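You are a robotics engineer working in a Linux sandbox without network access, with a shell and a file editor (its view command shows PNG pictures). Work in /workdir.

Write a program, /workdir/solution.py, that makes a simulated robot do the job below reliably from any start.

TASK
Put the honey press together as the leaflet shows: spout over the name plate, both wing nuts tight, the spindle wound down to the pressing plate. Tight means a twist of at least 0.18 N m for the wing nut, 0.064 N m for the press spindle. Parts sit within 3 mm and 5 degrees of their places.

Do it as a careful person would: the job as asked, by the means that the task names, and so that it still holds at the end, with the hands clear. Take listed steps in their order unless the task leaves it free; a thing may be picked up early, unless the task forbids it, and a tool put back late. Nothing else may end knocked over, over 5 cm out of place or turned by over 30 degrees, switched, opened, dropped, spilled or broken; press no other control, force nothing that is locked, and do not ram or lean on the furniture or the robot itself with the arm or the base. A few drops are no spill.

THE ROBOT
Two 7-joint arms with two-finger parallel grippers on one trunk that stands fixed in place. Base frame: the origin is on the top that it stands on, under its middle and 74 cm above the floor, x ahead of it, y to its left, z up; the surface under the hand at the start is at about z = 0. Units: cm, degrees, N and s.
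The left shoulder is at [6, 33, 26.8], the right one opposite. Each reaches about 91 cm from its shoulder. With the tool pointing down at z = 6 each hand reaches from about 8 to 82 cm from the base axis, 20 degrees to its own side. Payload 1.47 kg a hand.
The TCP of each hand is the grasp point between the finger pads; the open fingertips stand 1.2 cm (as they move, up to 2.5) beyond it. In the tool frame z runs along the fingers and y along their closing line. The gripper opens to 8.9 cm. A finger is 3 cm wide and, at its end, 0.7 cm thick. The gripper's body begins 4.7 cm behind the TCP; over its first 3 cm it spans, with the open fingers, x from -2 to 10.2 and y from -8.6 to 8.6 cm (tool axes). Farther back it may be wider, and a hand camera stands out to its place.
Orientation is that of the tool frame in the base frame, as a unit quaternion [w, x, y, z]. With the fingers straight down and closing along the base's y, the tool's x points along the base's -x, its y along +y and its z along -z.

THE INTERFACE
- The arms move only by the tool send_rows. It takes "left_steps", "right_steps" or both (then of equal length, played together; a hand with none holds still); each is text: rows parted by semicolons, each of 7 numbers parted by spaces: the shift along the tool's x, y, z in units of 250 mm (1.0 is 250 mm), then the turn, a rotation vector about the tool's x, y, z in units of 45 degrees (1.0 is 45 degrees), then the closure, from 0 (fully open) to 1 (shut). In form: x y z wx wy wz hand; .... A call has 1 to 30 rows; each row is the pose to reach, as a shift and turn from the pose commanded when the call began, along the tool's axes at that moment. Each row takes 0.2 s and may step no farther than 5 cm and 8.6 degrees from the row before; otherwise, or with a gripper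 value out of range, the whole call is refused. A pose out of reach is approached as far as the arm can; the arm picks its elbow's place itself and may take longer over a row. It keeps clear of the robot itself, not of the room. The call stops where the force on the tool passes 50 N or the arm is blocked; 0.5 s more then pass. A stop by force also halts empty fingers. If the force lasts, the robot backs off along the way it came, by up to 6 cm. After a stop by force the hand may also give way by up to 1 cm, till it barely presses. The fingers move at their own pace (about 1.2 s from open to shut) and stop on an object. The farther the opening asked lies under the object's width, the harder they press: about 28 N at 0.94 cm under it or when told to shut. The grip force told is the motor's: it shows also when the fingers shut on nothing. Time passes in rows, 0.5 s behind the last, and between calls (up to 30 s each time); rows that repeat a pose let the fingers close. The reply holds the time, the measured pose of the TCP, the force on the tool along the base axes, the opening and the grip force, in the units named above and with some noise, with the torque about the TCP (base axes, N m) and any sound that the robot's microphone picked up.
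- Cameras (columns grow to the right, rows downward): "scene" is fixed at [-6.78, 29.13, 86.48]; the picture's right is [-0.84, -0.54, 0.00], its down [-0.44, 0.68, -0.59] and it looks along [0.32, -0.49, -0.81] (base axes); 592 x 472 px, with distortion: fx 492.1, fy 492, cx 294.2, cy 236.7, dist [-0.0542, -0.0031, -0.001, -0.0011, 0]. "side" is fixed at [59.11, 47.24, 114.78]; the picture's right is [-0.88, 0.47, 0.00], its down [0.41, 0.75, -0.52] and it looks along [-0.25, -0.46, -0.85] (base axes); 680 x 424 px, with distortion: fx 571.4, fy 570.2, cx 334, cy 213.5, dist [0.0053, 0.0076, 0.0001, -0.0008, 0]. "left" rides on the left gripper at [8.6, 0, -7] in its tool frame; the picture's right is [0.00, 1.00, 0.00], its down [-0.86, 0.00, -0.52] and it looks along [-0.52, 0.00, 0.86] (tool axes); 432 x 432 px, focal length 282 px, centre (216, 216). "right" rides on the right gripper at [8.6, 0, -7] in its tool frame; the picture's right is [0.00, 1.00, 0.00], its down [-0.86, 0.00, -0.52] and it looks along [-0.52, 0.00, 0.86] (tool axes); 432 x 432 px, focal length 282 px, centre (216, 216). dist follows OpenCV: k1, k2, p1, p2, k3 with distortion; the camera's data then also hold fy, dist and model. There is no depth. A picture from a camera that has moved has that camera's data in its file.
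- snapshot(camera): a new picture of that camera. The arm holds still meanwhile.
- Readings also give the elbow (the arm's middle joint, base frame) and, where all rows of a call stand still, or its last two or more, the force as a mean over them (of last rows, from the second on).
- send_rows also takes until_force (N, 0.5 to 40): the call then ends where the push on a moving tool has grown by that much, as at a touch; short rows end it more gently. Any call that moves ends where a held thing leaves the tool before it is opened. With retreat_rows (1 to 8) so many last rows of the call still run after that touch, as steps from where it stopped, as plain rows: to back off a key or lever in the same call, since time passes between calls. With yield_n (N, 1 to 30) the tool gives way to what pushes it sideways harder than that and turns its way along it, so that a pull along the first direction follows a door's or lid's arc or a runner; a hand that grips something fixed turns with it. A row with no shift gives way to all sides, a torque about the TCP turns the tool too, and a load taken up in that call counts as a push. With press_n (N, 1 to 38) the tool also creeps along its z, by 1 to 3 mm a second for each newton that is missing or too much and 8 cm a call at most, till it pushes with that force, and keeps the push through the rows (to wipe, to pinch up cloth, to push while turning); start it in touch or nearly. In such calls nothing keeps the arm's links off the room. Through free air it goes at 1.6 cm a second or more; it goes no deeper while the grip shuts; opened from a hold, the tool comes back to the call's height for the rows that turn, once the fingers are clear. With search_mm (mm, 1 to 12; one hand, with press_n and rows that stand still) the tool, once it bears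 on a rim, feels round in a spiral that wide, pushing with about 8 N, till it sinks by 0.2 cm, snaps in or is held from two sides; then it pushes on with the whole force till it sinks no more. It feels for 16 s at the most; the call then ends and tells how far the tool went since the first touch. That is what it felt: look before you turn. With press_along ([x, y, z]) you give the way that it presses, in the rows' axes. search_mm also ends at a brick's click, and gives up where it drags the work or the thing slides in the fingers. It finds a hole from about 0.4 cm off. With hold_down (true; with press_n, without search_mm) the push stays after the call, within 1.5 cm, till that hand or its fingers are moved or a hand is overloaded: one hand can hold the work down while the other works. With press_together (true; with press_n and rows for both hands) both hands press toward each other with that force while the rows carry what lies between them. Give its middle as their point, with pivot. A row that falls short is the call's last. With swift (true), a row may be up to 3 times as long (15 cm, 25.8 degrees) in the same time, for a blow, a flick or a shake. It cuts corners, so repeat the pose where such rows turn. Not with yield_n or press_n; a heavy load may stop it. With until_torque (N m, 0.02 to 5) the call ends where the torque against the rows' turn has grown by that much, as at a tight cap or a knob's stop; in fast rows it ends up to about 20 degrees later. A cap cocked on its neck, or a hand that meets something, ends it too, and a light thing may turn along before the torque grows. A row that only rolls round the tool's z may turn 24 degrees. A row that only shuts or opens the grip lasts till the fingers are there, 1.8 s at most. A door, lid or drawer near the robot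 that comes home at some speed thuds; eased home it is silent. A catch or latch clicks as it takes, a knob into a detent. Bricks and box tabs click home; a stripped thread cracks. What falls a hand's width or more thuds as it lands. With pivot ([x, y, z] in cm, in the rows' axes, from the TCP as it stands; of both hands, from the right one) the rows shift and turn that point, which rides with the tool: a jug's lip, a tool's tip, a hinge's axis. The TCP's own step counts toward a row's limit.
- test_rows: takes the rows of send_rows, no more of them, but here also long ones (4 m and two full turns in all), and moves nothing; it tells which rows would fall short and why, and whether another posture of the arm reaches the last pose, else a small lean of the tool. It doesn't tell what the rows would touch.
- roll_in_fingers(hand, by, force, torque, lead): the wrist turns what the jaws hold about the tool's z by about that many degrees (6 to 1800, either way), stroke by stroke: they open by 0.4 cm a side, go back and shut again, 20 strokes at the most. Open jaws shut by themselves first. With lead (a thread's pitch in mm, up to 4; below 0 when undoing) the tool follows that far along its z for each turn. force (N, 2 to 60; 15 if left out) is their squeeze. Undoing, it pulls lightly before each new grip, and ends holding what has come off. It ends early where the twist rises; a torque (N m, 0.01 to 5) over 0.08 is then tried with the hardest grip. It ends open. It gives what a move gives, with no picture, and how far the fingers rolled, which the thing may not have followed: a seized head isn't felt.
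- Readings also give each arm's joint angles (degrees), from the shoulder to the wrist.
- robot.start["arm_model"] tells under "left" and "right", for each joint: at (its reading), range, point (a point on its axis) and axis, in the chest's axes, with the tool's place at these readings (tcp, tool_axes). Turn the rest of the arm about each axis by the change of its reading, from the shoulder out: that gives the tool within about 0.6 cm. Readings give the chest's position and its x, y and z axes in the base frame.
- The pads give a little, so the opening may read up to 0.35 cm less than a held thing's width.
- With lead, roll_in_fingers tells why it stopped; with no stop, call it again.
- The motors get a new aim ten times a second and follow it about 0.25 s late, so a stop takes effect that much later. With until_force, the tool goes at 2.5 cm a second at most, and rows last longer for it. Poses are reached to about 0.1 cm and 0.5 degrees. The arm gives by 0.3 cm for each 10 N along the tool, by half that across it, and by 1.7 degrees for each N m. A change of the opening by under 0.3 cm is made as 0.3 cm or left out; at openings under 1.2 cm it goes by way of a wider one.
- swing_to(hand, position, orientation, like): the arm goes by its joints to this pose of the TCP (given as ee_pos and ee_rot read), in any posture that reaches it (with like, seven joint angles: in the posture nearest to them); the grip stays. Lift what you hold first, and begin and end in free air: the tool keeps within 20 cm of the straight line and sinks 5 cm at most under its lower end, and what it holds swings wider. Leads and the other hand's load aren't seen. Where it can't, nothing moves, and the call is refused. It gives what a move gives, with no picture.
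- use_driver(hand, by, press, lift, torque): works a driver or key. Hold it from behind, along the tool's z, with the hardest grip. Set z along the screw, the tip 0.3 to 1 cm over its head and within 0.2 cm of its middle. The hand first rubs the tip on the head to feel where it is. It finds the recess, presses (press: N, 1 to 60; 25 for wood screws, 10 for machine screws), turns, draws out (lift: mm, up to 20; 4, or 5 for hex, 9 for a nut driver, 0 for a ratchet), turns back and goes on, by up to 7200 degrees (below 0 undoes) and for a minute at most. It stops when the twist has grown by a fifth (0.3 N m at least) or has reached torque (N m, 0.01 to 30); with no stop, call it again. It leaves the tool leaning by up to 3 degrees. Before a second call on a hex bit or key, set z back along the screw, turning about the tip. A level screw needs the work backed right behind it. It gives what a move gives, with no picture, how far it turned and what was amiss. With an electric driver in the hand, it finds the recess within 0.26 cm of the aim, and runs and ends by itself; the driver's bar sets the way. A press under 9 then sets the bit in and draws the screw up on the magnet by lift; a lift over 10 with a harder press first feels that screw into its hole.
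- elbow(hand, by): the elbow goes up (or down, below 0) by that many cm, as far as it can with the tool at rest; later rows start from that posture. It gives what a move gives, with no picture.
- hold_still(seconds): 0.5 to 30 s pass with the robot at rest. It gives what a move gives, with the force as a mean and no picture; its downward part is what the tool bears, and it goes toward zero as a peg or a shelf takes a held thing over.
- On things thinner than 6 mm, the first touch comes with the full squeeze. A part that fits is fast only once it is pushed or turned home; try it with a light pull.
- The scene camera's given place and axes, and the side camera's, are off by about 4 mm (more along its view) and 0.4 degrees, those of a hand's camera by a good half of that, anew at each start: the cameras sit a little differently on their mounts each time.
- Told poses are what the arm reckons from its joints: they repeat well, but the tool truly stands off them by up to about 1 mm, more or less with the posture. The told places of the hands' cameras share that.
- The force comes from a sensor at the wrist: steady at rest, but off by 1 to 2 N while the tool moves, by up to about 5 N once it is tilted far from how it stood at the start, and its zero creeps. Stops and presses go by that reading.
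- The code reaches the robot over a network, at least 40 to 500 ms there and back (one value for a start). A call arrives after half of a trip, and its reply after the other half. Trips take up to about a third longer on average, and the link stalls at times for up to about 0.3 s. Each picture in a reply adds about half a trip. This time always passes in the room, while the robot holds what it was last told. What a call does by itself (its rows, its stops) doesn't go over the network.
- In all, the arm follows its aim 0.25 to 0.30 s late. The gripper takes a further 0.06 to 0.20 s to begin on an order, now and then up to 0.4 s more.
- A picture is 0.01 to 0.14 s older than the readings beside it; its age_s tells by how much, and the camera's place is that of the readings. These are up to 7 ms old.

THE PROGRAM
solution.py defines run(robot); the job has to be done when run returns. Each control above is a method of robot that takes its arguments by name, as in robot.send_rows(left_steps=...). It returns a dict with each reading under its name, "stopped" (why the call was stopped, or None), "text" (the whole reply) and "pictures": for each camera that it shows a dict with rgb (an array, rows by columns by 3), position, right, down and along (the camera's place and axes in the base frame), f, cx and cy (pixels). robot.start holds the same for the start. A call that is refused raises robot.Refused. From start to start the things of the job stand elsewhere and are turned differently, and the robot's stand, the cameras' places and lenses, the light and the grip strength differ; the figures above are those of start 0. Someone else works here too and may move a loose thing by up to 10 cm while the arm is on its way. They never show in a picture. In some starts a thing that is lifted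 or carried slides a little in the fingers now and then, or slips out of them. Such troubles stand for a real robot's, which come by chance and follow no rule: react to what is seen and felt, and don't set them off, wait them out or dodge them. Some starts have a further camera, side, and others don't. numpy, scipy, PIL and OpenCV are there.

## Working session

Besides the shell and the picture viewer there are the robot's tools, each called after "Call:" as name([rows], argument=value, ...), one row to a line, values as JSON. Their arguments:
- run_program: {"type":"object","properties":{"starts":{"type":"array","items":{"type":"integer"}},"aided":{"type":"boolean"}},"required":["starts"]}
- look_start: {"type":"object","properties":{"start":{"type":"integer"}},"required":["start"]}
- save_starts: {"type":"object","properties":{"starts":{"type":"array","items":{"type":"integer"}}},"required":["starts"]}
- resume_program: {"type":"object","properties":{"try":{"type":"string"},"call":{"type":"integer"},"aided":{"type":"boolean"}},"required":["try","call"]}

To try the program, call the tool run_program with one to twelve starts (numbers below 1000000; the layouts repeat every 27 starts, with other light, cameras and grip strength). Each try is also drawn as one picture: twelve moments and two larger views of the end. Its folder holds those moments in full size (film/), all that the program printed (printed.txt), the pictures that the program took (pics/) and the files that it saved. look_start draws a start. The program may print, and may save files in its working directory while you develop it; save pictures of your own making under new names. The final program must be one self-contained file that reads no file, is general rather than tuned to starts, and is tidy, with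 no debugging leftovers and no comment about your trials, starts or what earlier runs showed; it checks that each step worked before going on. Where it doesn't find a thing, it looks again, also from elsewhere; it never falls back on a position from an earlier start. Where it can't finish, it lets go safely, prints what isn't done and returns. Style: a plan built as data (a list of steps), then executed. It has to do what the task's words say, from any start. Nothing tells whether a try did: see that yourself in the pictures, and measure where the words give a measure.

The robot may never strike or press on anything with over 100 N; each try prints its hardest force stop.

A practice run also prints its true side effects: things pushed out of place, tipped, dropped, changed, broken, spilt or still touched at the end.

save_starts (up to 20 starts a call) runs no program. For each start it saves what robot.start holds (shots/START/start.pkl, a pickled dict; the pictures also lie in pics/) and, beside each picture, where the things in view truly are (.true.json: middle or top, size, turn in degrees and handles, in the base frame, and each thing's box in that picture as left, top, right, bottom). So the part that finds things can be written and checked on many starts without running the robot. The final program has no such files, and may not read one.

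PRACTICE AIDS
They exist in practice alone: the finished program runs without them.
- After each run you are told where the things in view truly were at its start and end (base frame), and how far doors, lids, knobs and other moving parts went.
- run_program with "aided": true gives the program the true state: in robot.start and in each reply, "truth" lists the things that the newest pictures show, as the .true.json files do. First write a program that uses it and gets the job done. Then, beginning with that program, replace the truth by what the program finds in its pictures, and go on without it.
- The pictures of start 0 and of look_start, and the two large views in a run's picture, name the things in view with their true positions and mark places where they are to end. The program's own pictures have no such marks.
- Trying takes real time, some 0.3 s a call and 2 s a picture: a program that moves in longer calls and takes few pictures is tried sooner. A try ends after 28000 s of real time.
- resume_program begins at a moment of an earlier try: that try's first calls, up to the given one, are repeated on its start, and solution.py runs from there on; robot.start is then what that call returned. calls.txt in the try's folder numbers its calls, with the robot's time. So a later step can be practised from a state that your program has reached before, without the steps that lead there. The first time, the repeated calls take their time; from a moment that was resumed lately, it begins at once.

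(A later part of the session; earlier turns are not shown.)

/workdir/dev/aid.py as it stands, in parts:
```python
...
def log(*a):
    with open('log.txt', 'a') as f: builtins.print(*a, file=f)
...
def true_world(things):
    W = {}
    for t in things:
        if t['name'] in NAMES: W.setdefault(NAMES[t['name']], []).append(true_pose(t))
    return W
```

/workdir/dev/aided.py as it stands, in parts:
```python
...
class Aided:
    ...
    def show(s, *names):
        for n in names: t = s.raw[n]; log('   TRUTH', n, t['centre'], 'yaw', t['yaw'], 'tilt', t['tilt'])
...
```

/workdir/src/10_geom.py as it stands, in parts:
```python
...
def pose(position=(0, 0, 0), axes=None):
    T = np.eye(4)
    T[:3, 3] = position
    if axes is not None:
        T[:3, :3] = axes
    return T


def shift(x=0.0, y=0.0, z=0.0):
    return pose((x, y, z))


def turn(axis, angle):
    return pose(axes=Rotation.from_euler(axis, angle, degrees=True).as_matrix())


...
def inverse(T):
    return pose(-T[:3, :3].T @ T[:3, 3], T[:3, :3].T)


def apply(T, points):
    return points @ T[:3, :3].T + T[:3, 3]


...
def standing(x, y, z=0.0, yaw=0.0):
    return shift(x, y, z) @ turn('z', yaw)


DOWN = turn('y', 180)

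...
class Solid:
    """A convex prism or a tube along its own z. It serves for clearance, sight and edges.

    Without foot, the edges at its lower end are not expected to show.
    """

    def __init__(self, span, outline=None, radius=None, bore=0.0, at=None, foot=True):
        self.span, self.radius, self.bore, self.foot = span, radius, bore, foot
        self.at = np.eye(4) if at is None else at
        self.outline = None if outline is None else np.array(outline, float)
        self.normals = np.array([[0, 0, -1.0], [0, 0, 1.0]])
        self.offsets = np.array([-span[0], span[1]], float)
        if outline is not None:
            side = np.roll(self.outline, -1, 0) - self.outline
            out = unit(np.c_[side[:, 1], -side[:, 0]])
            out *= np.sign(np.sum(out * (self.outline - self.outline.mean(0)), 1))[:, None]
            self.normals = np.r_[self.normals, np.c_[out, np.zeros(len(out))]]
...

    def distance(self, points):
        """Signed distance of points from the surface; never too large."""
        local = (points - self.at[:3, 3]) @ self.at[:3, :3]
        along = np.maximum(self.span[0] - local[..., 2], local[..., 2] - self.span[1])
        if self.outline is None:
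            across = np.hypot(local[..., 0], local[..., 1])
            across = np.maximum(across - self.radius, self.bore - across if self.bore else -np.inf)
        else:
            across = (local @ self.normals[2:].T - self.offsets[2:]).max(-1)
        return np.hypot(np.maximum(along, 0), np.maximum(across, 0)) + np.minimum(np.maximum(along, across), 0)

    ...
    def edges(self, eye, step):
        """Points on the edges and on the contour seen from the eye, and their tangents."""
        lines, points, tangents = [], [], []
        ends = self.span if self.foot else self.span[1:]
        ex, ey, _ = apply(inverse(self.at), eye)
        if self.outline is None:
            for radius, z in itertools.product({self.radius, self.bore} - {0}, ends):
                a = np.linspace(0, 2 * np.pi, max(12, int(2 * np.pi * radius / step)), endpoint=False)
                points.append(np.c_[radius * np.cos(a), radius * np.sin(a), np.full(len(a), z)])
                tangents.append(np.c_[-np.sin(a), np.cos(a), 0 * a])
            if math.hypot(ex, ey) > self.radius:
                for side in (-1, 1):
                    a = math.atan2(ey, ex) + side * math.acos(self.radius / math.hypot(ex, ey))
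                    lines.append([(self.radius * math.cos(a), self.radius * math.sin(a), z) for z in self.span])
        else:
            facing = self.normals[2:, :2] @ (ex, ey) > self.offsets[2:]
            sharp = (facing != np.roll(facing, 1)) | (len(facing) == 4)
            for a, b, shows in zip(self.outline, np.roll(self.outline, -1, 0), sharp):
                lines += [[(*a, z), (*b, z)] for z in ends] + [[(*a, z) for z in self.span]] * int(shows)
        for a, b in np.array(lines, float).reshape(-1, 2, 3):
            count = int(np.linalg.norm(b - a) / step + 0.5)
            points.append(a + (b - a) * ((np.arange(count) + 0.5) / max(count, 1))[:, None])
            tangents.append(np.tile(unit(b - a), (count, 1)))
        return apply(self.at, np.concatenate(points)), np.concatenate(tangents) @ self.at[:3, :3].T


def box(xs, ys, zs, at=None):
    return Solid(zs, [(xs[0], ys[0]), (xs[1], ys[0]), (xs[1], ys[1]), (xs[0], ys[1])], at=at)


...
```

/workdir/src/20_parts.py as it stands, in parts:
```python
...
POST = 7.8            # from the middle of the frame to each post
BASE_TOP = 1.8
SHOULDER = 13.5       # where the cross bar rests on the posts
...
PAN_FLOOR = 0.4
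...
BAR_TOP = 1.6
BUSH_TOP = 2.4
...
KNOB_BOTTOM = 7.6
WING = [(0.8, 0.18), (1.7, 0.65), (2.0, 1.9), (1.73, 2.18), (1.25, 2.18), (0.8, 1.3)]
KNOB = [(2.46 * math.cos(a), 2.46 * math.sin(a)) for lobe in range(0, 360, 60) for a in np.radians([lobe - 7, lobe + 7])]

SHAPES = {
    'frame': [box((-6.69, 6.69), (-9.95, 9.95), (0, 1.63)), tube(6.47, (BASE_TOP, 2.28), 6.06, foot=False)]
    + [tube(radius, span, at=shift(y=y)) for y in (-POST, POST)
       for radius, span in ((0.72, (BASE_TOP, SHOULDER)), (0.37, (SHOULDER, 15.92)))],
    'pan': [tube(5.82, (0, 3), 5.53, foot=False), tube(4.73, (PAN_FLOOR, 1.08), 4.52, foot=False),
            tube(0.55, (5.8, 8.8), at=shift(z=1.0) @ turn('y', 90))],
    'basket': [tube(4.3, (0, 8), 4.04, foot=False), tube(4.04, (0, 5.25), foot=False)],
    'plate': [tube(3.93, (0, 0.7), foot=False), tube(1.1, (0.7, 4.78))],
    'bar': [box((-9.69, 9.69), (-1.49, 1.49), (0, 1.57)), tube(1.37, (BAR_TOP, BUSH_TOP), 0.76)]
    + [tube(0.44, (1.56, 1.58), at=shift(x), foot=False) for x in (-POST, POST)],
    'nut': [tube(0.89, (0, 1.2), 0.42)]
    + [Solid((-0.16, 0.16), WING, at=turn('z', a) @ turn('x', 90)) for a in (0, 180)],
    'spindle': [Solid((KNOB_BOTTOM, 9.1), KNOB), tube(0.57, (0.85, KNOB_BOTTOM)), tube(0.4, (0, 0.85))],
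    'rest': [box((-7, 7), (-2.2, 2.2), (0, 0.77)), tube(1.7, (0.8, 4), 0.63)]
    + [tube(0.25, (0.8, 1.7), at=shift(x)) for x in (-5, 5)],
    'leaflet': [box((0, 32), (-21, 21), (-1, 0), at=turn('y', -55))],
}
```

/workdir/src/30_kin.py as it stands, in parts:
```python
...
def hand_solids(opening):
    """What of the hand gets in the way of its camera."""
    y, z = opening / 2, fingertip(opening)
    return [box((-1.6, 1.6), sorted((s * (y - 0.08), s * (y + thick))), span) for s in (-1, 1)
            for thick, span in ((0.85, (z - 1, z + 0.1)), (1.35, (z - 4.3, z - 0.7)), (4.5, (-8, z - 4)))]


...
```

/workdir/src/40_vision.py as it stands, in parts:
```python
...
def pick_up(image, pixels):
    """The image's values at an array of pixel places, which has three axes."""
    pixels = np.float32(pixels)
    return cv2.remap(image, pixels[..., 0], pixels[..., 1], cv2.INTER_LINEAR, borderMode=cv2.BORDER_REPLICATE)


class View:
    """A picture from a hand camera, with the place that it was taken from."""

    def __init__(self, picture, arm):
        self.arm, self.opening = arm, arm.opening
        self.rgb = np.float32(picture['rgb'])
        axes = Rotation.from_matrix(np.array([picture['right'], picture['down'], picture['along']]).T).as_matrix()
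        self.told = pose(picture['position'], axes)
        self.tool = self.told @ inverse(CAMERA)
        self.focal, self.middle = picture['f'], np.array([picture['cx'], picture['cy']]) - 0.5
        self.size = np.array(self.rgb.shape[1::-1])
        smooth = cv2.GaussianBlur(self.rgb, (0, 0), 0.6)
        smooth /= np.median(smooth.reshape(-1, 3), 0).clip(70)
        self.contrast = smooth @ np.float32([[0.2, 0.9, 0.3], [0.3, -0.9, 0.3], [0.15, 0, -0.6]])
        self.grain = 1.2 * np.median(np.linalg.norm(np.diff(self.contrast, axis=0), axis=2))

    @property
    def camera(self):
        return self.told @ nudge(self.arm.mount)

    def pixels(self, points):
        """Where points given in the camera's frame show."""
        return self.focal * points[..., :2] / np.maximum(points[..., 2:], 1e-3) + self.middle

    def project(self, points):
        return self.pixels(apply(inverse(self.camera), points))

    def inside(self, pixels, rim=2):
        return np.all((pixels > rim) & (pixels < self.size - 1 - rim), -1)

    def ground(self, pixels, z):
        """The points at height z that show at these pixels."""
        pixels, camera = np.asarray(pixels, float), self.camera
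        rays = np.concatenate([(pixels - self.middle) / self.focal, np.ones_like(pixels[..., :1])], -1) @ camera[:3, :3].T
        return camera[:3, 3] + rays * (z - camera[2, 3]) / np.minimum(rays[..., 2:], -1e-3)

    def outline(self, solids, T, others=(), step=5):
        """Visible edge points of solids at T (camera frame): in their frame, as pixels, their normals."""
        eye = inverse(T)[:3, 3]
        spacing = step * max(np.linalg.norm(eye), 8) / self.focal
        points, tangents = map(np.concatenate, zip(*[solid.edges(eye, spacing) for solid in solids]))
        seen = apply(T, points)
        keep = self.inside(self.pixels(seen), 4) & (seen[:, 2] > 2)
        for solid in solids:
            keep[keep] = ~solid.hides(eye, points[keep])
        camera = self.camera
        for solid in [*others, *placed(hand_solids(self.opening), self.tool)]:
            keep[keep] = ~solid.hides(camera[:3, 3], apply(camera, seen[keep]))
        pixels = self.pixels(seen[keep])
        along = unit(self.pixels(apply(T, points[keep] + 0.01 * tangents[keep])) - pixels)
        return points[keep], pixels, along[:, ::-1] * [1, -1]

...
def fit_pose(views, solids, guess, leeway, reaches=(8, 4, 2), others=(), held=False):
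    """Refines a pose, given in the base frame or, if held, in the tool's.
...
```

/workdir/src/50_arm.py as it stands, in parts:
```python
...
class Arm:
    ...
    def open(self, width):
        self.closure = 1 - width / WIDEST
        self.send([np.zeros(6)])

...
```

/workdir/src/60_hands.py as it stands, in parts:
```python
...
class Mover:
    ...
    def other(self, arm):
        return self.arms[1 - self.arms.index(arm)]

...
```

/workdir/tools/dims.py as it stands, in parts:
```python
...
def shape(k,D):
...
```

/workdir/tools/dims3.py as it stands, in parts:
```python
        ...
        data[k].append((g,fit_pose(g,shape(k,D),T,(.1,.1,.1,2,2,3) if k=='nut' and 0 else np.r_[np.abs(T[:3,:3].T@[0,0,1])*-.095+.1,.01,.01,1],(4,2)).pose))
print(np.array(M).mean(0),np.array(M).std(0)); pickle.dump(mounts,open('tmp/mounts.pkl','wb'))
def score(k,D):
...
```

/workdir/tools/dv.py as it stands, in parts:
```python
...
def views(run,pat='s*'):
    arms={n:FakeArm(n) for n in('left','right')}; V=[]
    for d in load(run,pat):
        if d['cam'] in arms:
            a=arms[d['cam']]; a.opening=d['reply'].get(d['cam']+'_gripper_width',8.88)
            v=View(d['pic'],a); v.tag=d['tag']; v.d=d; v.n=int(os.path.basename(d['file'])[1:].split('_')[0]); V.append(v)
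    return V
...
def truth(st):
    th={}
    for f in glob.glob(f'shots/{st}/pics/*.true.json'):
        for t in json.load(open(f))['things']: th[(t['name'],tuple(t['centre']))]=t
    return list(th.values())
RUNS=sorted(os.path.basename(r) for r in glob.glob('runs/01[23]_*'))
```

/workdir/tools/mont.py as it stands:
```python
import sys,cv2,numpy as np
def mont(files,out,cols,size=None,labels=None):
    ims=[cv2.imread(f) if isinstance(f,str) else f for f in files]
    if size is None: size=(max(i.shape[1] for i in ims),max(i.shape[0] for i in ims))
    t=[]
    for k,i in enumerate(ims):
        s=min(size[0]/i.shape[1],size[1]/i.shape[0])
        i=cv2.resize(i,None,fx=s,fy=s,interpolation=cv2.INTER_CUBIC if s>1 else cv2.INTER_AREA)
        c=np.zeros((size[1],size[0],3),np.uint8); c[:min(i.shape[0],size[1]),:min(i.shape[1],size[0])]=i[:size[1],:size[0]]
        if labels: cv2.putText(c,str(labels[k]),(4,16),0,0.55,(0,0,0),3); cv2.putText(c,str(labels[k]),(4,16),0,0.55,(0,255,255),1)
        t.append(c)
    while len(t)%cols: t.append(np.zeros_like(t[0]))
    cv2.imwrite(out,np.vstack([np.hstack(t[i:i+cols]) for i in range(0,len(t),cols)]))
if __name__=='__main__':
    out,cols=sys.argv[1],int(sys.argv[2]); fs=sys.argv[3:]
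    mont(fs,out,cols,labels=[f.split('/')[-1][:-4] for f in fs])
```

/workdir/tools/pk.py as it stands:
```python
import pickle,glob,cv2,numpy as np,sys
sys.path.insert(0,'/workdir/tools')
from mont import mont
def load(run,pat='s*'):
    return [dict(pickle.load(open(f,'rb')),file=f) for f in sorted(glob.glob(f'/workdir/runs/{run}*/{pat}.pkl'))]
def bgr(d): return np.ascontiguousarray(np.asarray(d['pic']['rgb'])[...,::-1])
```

View /workdir/tmp/a.png

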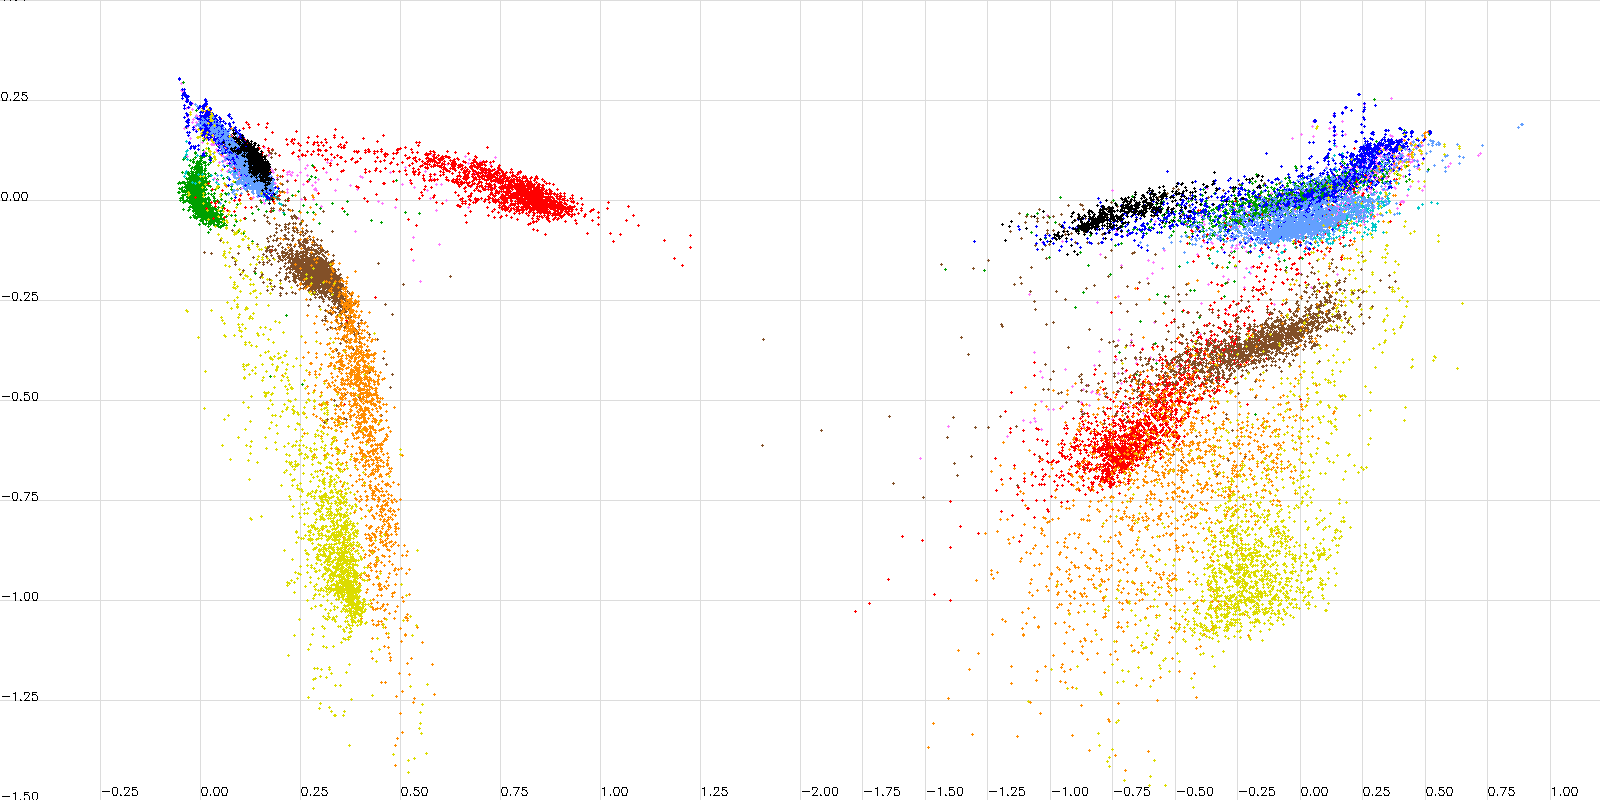

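```bash
cd /workdir; python3 - <<'E'
s=open('src/10_geom.py').read()
s=s.replace('''    Without foot, the edges at its lower end are not expected to show.
    """

    def __init__(self, span, outline=None, radius=None, bore=0.0, at=None, foot=True):
        self.span, self.radius, self.bore, self.foot = span, radius, bore, foot
''','''    Its colour is the one seen from above. Without foot, the edges at its lower end do not show.
    """

    def __init__(self, span, outline=None, radius=None, bore=0.0, at=None, colour=None, foot=True):
        self.span, self.radius, self.bore, self.colour, self.foot = span, radius, bore, colour, foot
''')
s=s.replace('''    def distance(self, points):''','''    @property
    def corners(self):
        around = circle(self.radius, 16) if self.outline is None else self.outline
        return apply(self.at, np.array([(x, y, z) for x, y in around for z in self.span]))

    def distance(self, points):''')
s=s.replace('''                a = np.linspace(0, 2 * np.pi, max(12, int(2 * np.pi * radius / step)), endpoint=False)
                points.append(np.c_[radius * np.cos(a), radius * np.sin(a), np.full(len(a), z)])
                tangents.append(np.c_[-np.sin(a), np.cos(a), 0 * a])
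''','''                x, y = circle(1, max(12, int(2 * np.pi * radius / step))).T
                points.append(np.c_[radius * x, radius * y, np.full(len(x), z)])
                tangents.append(np.c_[-y, x, 0 * x])
''')
s=s.replace('''DOWN = turn''','''def circle(radius, count):
    angles = np.linspace(0, 2 * np.pi, count, endpoint=False)
    return radius * np.c_[np.cos(angles), np.sin(angles)]


DOWN = turn''')
s=s[:s.index('def box(')]+'''def box(xs, ys, zs, **more):
    return Solid(zs, [(xs[0], ys[0]), (xs[1], ys[0]), (xs[1], ys[1]), (xs[0], ys[1])], **more)


def tube(radius, span, bore=0.0, **more):
    return Solid(span, radius=radius, bore=bore, **more)


def placed(solids, T):
    return [solid.placed(T) for solid in solids]

'''
open('src/10_geom.py','w').write(s)

s=open('src/20_parts.py').read()
s=s[:s.index('SHAPES = {')]+'''SHAPES = {
    'frame': [box((-6.69, 6.69), (-9.95, 9.95), (0, 1.63), colour='red'),
              tube(6.47, (BASE_TOP, 2.28), 6.06, foot=False)]
    + [tube(radius, span, at=shift(y=y)) for y in (-POST, POST)
       for radius, span in ((0.72, (BASE_TOP, SHOULDER)), (0.37, (SHOULDER, 15.92)))],
    'pan': [tube(5.82, (0, 3), 5.53, colour='grey', foot=False), tube(4.73, (PAN_FLOOR, 1.08), 4.52, foot=False),
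            tube(0.55, (5.8, 8.8), at=shift(z=1.0) @ turn('y', 90))],
    'basket': [tube(4.3, (0, 8), 4.04, colour='amber', foot=False), tube(4.04, (0, 5.25), foot=False)],
    'plate': [tube(3.93, (0, 0.7), colour='grey', foot=False), tube(1.1, (0.7, 4.78))],
    'bar': [box((-9.69, 9.69), (-1.49, 1.49), (0, 1.57), colour='red'), tube(1.37, (BAR_TOP, BUSH_TOP), 0.76)]
    + [tube(0.44, (1.56, 1.58), at=shift(x), foot=False) for x in (-POST, POST)],
    'nut': [tube(0.89, (0, 1.2), 0.42, colour='amber')]
    + [Solid((-0.16, 0.16), WING, at=turn('z', a) @ turn('x', 90), colour='amber') for a in (0, 180)],
    'spindle': [Solid((KNOB_BOTTOM, 9.1), KNOB, colour='black'), tube(0.57, (0.85, KNOB_BOTTOM), colour='grey'),
                tube(0.4, (0, 0.85))],
    'rest': [box((-7, 7), (-2.2, 2.2), (0, 0.77), colour='wood'), tube(1.7, (0.8, 4), 0.63)]
    + [tube(0.25, (0.8, 1.7), at=shift(x)) for x in (-5, 5)],
    'leaflet': [box((0, 32), (-21, 21), (-1, 0), at=turn('y', -55)), box((0, 4), (-21, 21), (-0.1, 0), colour='other')],
}


@dataclass
class Lie:
    """A way for a thing to lie about: its pose, the turn after which it looks the same (0 if it is
    round), and how far it may stray from that pose along and about its own axes."""
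    at: np.ndarray
    period: float
    leeway: tuple = (0.8, 0.8, 0.05, 0.3, 0.3, 5)


LIES = {
    'frame': [Lie(shift(), 180)],
    'leaflet': [Lie(shift(), 360, (1.5, 1.5, 0.05, 0.1, 1, 4))],
    'rest': [Lie(shift(), 180)],
    'basket': [Lie(shift(), 0)],
    'pan': [Lie(shift(), 0)],
    'plate': [Lie(shift(), 0)],
    'bar': [Lie(shift(), 180)],
    'spindle': [Lie(shift(z=0.8), 60, (0.8, 0.8, 0.2, 2, 2, 15))]
    + [Lie(shift(0, 5, 0.45) @ turn('x', 73) @ turn('z', roll), 360, (0.8, 0.4, 0.8, 5, 8, 12)) for roll in (0, 30)],
    'nut': [Lie(shift(z=0.6), 180, (0.5, 0.5, 0.6, 2, 2, 15)),
            Lie(shift(0, 1.1, 1.1) @ turn('x', 90), 360, (0.5, 0.5, 0.5, 4, 15, 8))],
}

'''
open('src/20_parts.py','w').write(s)

s=open('src/40_vision.py').read()
s=s.replace('''class View:
''','''def ramp(value, low, high):
    return np.clip((value - low) / (high - low), 0, 1)


def sort_colours(rgb):
    """How well each pixel matches each colour, judged against the green of the table."""
    red, green, blue = np.log(cv2.GaussianBlur(rgb, (0, 0), 0.8) + 8).transpose(2, 0, 1)
    a, b = red - green, blue - green
    greenish = (np.abs(a + b + 0.27) < 0.13) & (np.abs(a) < 0.25)
    a, b, light = (v - np.median(v[greenish] if greenish.any() else v) for v in (a, b, green))
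    table = ramp(a + b, 0.14, 0.08) * ramp(b, -0.22, -0.12)
    grey = (1 - table) * ramp(a, 0.28, 0.2) * ramp(b, -0.1, -0.03)
    amber = ramp(b, -0.24, -0.4)
    return {'other': 1 - table, 'grey': grey, 'amber': amber, 'black': grey * ramp(light, -0.2, -0.5),
            'red': ramp(a, 0.2, 0.35) * ramp(b, -0.18, -0.08),
            'wood': ramp(a, 0.14, 0.2) * ramp(b, -0.04, -0.1) * (1 - amber)}


def stencil(shape, outlines):
    """A mask that is 1 within the hull of each set of pixel places."""
    mask = np.zeros(shape, np.uint8)
    for outline in outlines:
        cv2.fillConvexPoly(mask, cv2.convexHull(np.int32(np.clip(outline, -3000, 3000) * 16)), 1, shift=4)
    return mask


class View:
''')
s=s.replace('''
    @property
    def camera(self):''','''        self.colours = sort_colours(self.rgb)
        self.hand = placed(hand_solids(arm.opening), self.tool)
        self.clear = 1 - np.float32(stencil(self.rgb.shape[:2], [self.project(solid.corners) for solid in self.hand]))

    @property
    def camera(self):''')
s=s.replace("self.arm, self.opening = arm, arm.opening","self.arm = arm")
s=s.replace("*placed(hand_solids(self.opening), self.tool)]","*self.hand]")
s=s.replace("np.maximum(points[..., 2:], 1e-3)","np.maximum(points[..., 2:], 0.5)")
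old=s[s.index("    def ground(self"):s.index("    def outline(self")]
s=s.replace(old,'')
open('src/40_vision.py','w').write(s)
E
cat > src/45_find.py <<'E'

# ---------------------------------------------------------------------------- finding things

class Map:
    """A level grid on which several pictures are laid over each other. Known solids are left out."""

    def __init__(self, views, low, high, cell, known):
        self.views, self.low, self.cell, self.known = views, np.array(low), cell, known
        self.places = np.stack(np.meshgrid(*[np.arange(a, b, cell) for a, b in zip(low, high)]), -1)
        self.shape, self.sights = self.places.shape[:2], {}

    def sight(self, view, z):
        """Where the cells at height z show in a picture, and whether they do."""
        if (view, z) not in self.sights:
            eye = view.camera[:3, 3]
            points = apply(inverse(view.camera), np.dstack([self.places, np.full(self.shape, z)]))
            pixels = view.pixels(points)
            shadows = [eye[:2] + (c[:, :2] - eye[:2]) * (eye[2] - z) / (eye[2] - c[:, 2:].clip(z, eye[2] - 1))
                       for c in (solid.corners for solid in self.known) if c[:, 2].max() > z - 0.2]
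            hidden = stencil(self.shape, [(shadow - self.low) / self.cell for shadow in shadows])
            self.sights[view, z] = pixels, view.inside(pixels) * (points[..., 2] > 1) * (1 - hidden) * pick_up(view.clear, pixels)
        return self.sights[view, z]

    def layers(self, colour, z):
        """For each picture, how well the cells at height z match a colour, and whether they show."""
        sights = [self.sight(view, z) for view in self.views]
        return (np.array([pick_up(view.colours[colour], pixels) for view, (pixels, _) in zip(self.views, sights)]),
                np.array([shows for _, shows in sights]))

    def search(self, solids, lie, count):
        """The places where the pattern of these solids stands out best, as (score, pose)."""
        patches = [(solid.colour, solid.corners) for solid in placed(solids, lie.at) if solid.colour]
        areas = {}
        for colour, corners in patches:
            areas.setdefault(colour, []).append(corners)
        levels = {}
        for colour, corners in areas.items():
            match, shows = self.layers(colour, round(2 * np.percentile(np.concatenate(corners)[:, 2], 70)) / 2)
            levels[colour] = np.float32(np.sum(match * shows, 0) / (np.sum(shows, 0) + 0.05))
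        extent = max(np.hypot(*corners[:, :2].T).max() for _, corners in patches)
        half = int((extent + 2) / self.cell)
        yaws = np.linspace(0, lie.period, math.ceil(lie.period / max(4, 30 / extent)) or 1, endpoint=False)
        scores = np.zeros((len(yaws), *self.shape), np.float32)
        for score, yaw in zip(scores, yaws):
            masks = {colour: stencil((2 * half + 1,) * 2, [apply(turn('z', yaw), c)[:, :2] / self.cell + half for c in corners])
                     for colour, corners in areas.items()}
            away = cv2.distanceTransform(1 - np.max(list(masks.values()), 0), cv2.DIST_L2, 5) * self.cell
            for colour, mask in masks.items():
                around = (away > 0.3) & (cv2.distanceTransform(1 - mask, cv2.DIST_L2, 5) * self.cell < 1.5)
                kernel = (mask - around * mask.sum() / around.sum()) / np.sum(list(masks.values()))
                score += cv2.filter2D(levels[colour], -1, np.float32(kernel), borderType=cv2.BORDER_CONSTANT)
        best = scores.max(0)
        peaks = np.argwhere((best == ndimage.maximum_filter(best, int(3 / self.cell))) & (best > 0.15))
        return [(best[i, j], standing(*self.places[i, j], 0, yaws[scores[:, i, j].argmax()]) @ lie.at)
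                for i, j in sorted(peaks, key=lambda peak: -best[tuple(peak)])[:count]]


def identify(area, kind, count=3):
    """The fits of a kind of thing on a map, best first."""
    fits = []
    for lie in LIES[kind]:
        for score, guess in area.search(SHAPES[kind], lie, count):
            fit = fit_pose(area.views, SHAPES[kind], guess, lie.leeway, others=area.known)
            fit.score = score
            fits.append(fit)
    return sorted(fits, key=lambda fit: -fit.score * fit.support)
E
cat > tmp/a.py <<'E'
exec(open('/workdir/tools/dv.py').read())
import time
for run in RUNS[int(sys.argv[1])::2]:
    V=views(run); S=[v for v in V if v.tag.startswith('survey')]; W=true_world(truth(int(run.split('start')[1])%27))
    known=[tube(6.6,(0,2),at=shift(6,y)) for y in(-33,33)]+[tube(4.8,(0,30),at=shift(6,y)) for y in(-33,33)]; out=[]; t0=time.time()
    for k in ['frame','leaflet','rest','basket','pan','plate','bar','spindle','nut','nut']:
        fits=identify(Map(S,(0,-72),(76,50),0.4 if k!='nut' else 0.25,known),k)
        if not fits: out.append(k+' NONE'); continue
        f=fits[0]; c=shift(z={'spindle':4.6,'nut':1.1}.get(k,0))
        e=min(np.linalg.norm((f.pose@c-T@c)[:3,3]) for T in W[k])
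        oth=[g for g in fits if min(np.linalg.norm((g.pose@c-T@c)[:3,3]) for T in W[k])>3]
        out.append('%s %s%.1f %.2f/%.2f (%s)'%(k[:3],'!!!' if e>.8 else '',e,f.score,f.support,'%.2f/%.2f'%(oth[0].score,oth[0].support) if oth else ''))
        known+=placed(SHAPES[k],f.pose)
    print(run[-2:],'%.0fs'%(time.time()-t0),' '.join(out))
E
export OMP_NUM_THREADS=1; (python3 tmp/a.py 0 > tmp/d1.txt &  python3 tmp/a.py 1 > tmp/d2.txt; wait); cat tmp/d1.txt tmp/d2.txt
```

```text
27 6s fra 0.2 0.86/0.42 (0.45/0.21) lea !!!35.1 0.64/0.38 (0.64/0.38) res 0.2 0.58/0.43 (0.20/0.28) bas 0.2 0.61/0.50 () pan 0.2 0.84/0.42 (0.52/0.26) pla 0.2 0.85/0.42 (0.57/0.17) bar 0.2 0.68/0.46 (0.36/0.28) spi 0.5 0.49/0.44 (0.46/0.36) nut 0.3 0.74/0.50 () nut 0.4 0.57/0.50 ()
32 5s fra 0.0 0.91/0.55 (0.46/0.24) lea !!!38.2 0.50/0.41 (0.50/0.41) res 0.1 0.66/0.57 (0.18/0.21) bas 0.0 0.64/0.58 () pan 0.1 0.90/0.54 (0.57/0.25) pla 0.1 0.90/0.59 (0.57/0.18) bar 0.1 0.72/0.59 (0.38/0.30) spi 0.1 0.48/0.52 (0.43/0.37) nut 0.1 0.82/0.56 (0.15/0.26) nut 0.7 0.80/0.45 (0.15/0.26)
31 5s fra 0.2 0.84/0.37 (0.45/0.17) lea !!!30.3 0.48/0.27 (0.48/0.27) res 0.3 0.81/0.33 (0.19/0.23) bas 0.1 0.60/0.39 () pan 0.1 0.83/0.41 (0.51/0.21) pla 0.4 0.84/0.39 (0.56/0.21) bar 0.4 0.71/0.40 (0.36/0.24) spi 0.6 0.57/0.40 (0.43/0.16) nut 0.5 0.67/0.42 (0.31/0.33) nut !!!1.0 0.38/0.43 (0.31/0.33)
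35 5s fra 0.2 0.91/0.42 (0.47/0.20) lea !!!30.4 0.55/0.41 (0.55/0.41) res 0.2 0.70/0.39 (0.20/0.19) bas 0.2 0.68/0.47 () pan 0.2 0.90/0.42 (0.58/0.25) pla 0.2 0.89/0.46 (0.57/0.15) bar 0.2 0.74/0.52 (0.36/0.31) spi 0.2 0.66/0.38 (0.53/0.17) nut 0.4 0.78/0.54 () nut 0.2 0.69/0.49 ()
37 5s fra 0.2 0.88/0.43 (0.45/0.17) lea !!!52.8 0.49/0.24 (0.49/0.24) res 0.1 0.65/0.35 (0.38/0.19) bas 0.1 0.63/0.53 () pan 0.2 0.87/0.48 (0.58/0.24) pla 0.1 0.89/0.47 (0.51/0.23) bar 0.2 0.71/0.50 (0.38/0.25) spi !!!64.3 0.53/0.32 (0.53/0.32) nut 0.2 0.68/0.50 (0.46/0.35) nut 0.3 0.50/0.48 (0.46/0.35)
41 5s fra 0.1 0.90/0.46 (0.46/0.19) lea !!!31.4 0.49/0.25 (0.49/0.25) res 0.0 0.67/0.41 (0.35/0.17) bas 0.2 0.52/0.51 () pan 0.1 0.87/0.45 (0.49/0.24) pla 0.1 0.88/0.50 (0.49/0.20) bar 0.1 0.71/0.54 (0.37/0.26) spi !!!67.4 0.53/0.31 (0.53/0.31) nut 0.2 0.74/0.50 (0.50/0.37) nut 0.2 0.66/0.53 (0.50/0.37)
47 6s fra 0.1 0.90/0.44 (0.46/0.18) lea !!!39.8 0.50/0.45 (0.50/0.45) res 0.1 0.73/0.45 (0.20/0.28) bas 0.1 0.56/0.53 () pan 0.2 0.90/0.43 (0.52/0.24) pla 0.1 0.90/0.53 (0.57/0.17) bar 0.1 0.74/0.51 (0.37/0.31) spi 0.1 0.54/0.42 (0.42/0.17) nut 0.2 0.70/0.55 (0.21/0.25) nut 0.2 0.72/0.43 (0.16/0.32)
52 6s fra 0.2 0.88/0.46 (0.45/0.19) lea !!!48.5 0.73/0.34 (0.73/0.34) res 0.2 0.64/0.42 (0.36/0.22) bas 0.2 0.64/0.45 () pan 0.1 0.84/0.38 (0.45/0.22) pla 0.4 0.87/0.46 (0.46/0.23) bar 0.2 0.72/0.53 (0.38/0.23) spi 0.2 0.62/0.43 (0.52/0.28) nut 0.5 0.73/0.50 (0.46/0.36) nut 0.3 0.72/0.45 (0.46/0.36)
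29 5s fra 0.3 0.86/0.35 (0.15/0.21) lea !!!37.9 0.59/0.33 (0.59/0.33) res 0.3 0.71/0.36 (0.19/0.19) bas 0.1 0.30/0.38 () pan 0.3 0.82/0.35 (0.62/0.23) pla 0.2 0.86/0.35 (0.55/0.17) bar 0.3 0.66/0.39 (0.36/0.26) spi 0.2 0.54/0.36 (0.40/0.27) nut 0.2 0.63/0.44 () nut 0.6 0.72/0.32 ()
30 6s fra 0.3 0.89/0.42 (0.45/0.14) lea !!!36.5 0.49/0.33 (0.49/0.33) res 0.3 0.64/0.37 () bas 0.3 0.36/0.46 () pan 0.3 0.87/0.43 (0.50/0.25) pla 0.1 0.88/0.40 (0.56/0.17) bar 0.2 0.71/0.47 (0.37/0.22) spi !!!44.5 0.39/0.25 (0.39/0.25) nut 0.6 0.73/0.44 (0.16/0.50) nut 0.6 0.71/0.43 (0.16/0.50)
34 5s fra 0.2 0.84/0.31 (0.45/0.11) lea !!!43.2 0.63/0.31 (0.63/0.31) res 0.3 0.51/0.31 () bas 0.0 0.33/0.33 (0.15/0.23) pan 0.2 0.77/0.31 (0.57/0.22) pla 0.4 0.85/0.33 (0.49/0.16) bar 0.2 0.66/0.36 (0.34/0.20) spi !!!1.3 0.44/0.31 (0.42/0.21) nut 0.4 0.71/0.44 (0.42/0.37) nut 0.5 0.68/0.36 (0.42/0.37)
36 5s fra 0.4 0.82/0.32 (0.44/0.17) lea !!!41.6 0.68/0.36 (0.68/0.36) res 0.5 0.50/0.29 (0.45/0.19) bas 0.3 0.59/0.33 () pan 0.2 0.79/0.34 (0.60/0.25) pla 0.3 0.84/0.37 (0.48/0.23) bar 0.6 0.57/0.37 (0.29/0.25) spi 0.5 0.51/0.33 (0.61/0.19) nut 0.4 0.59/0.35 (0.41/0.36) nut !!!66.8 0.41/0.36 (0.41/0.36)
39 5s fra 0.2 0.86/0.38 (0.37/0.17) lea !!!32.3 0.49/0.24 (0.49/0.24) res 0.4 0.82/0.39 (0.32/0.22) bas 0.1 0.46/0.41 () pan 0.3 0.73/0.39 (0.64/0.19) pla 0.3 0.86/0.37 (0.56/0.22) bar 0.4 0.62/0.45 (0.33/0.26) spi 0.2 0.54/0.38 (0.54/0.22) nut 0.6 0.70/0.37 (0.42/0.40) nut !!!74.1 0.42/0.40 (0.42/0.40)
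44 5s fra 0.1 0.87/0.38 (0.46/0.15) lea !!!44.8 0.61/0.41 (0.61/0.41) res 0.1 0.67/0.32 (0.43/0.15) bas 0.1 0.53/0.40 () pan 0.2 0.83/0.32 (0.60/0.20) pla 0.2 0.89/0.39 (0.65/0.12) bar 0.1 0.70/0.42 (0.37/0.23) spi !!!70.0 0.56/0.24 (0.56/0.24) nut 0.5 0.61/0.46 (0.51/0.33) nut 0.3 0.67/0.38 (0.51/0.33)
51 6s fra 0.3 0.88/0.42 (0.21/0.08) lea !!!38.4 0.49/0.36 (0.49/0.36) res 0.2 0.73/0.40 () bas 0.3 0.43/0.43 () pan 0.2 0.88/0.46 (0.53/0.23) pla 0.2 0.87/0.41 (0.58/0.18) bar 0.2 0.74/0.39 (0.37/0.29) spi 0.1 0.56/0.40 (0.41/0.33) nut 0.3 0.76/0.45 (0.25/0.34) nut 0.3 0.58/0.44 (0.25/0.34)<string>:761: RuntimeWarning: invalid value encountered in divide
<string>:761: RuntimeWarning: invalid value encountered in divide
```

```bash
cd /workdir; cat > tmp/b.py <<'E'
exec(open('/workdir/tools/dv.py').read())
ims=[]
for run in ['013_start41','013_start39']:
    S=[v for v in views(run) if v.tag.startswith('survey')]
    for v in S[:6]: ims.append(np.uint8(v.rgb[...,::-1]))
    for v in S[:6]:
        C=v.colours; im=sum(C[k][...,None]*np.array(c) for k,c in(('grey',(200,200,200)),('black',(55,-200,-200)),('red',(0,0,255)),('amber',(0,255,255)),('wood',(40,90,140))))+(1-C['other'])[...,None]*np.array((0,130,0))
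        ims.append(np.uint8(np.clip(im,0,255)*(0.5+0.5*v.clear[...,None])))
mont(ims,'tmp/a.png',6,size=(330,330))
E
python3 tmp/b.py
```

```text
(no output)
```

View /workdir/tmp/a.png

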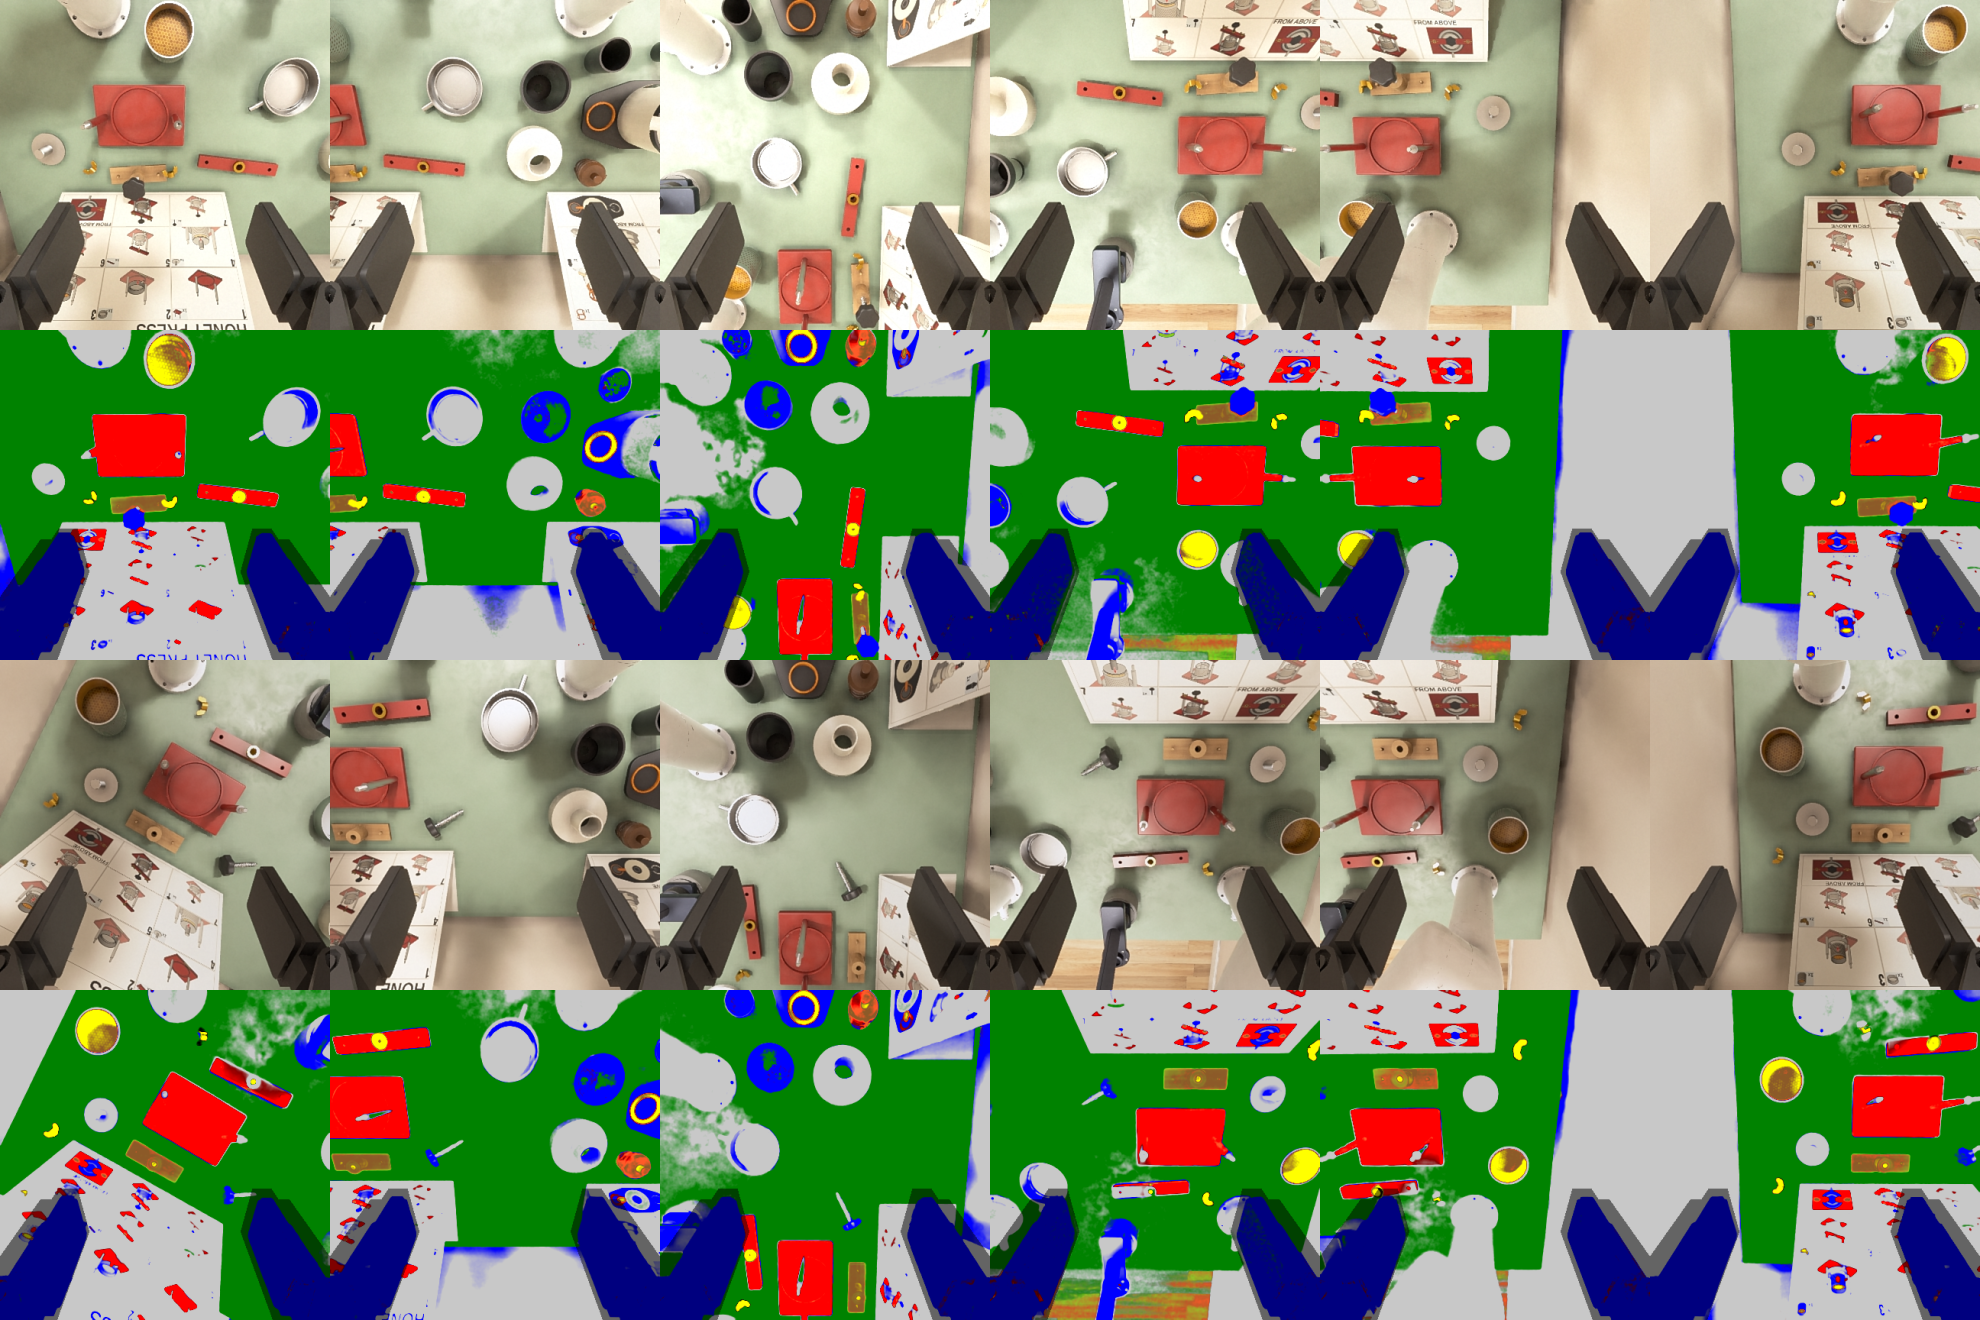

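```bash
cd /workdir; cat > tmp/b.py <<'E'
exec(open('/workdir/tools/dv.py').read())
mounts=pickle.load(open('tmp/mounts.pkl','rb')); ims=[]
for run in RUNS[:14]:
    V=views(run); V[0].arm.mount=mounts[run]; F=true_world(truth(int(run.split('start')[1])%27))['frame'][0]
    if run.endswith('35'): continue
    for sgn in(-1,1):
        c=apply(F,np.array([sgn*6.75,0,.9])); best=None
        for v in V:
            e=v.camera[:3,3]-c; d=np.linalg.norm(e); s=sgn*e[0]/d
            if v.inside(v.project(c[None]),20)[0] and pick_up(v.clear,v.project(c[None])[None])[0,0]>.9 and (best is None or s/d>best[0]): best=(s/d,v,s,d)
        _,v,s,d=best
        y,z=np.meshgrid(np.arange(-6,6,.025),np.arange(2.5,-.7,-.025)); P=apply(F,np.dstack([np.full(y.shape,sgn*6.75),y,z])); p=v.project(P)
        im=np.uint8(pick_up(v.rgb,p)[...,::-1]).copy(); cv2.putText(im,'%s %d %s s%.2f d%.0f'%(run[-2:],sgn,v.tag,s,d),(4,14),0,.45,(255,255,255),1); ims.append(im)
mont(ims,'tmp/a.png',4)
E
python3 tmp/b.py
```

```text
(no output)
```

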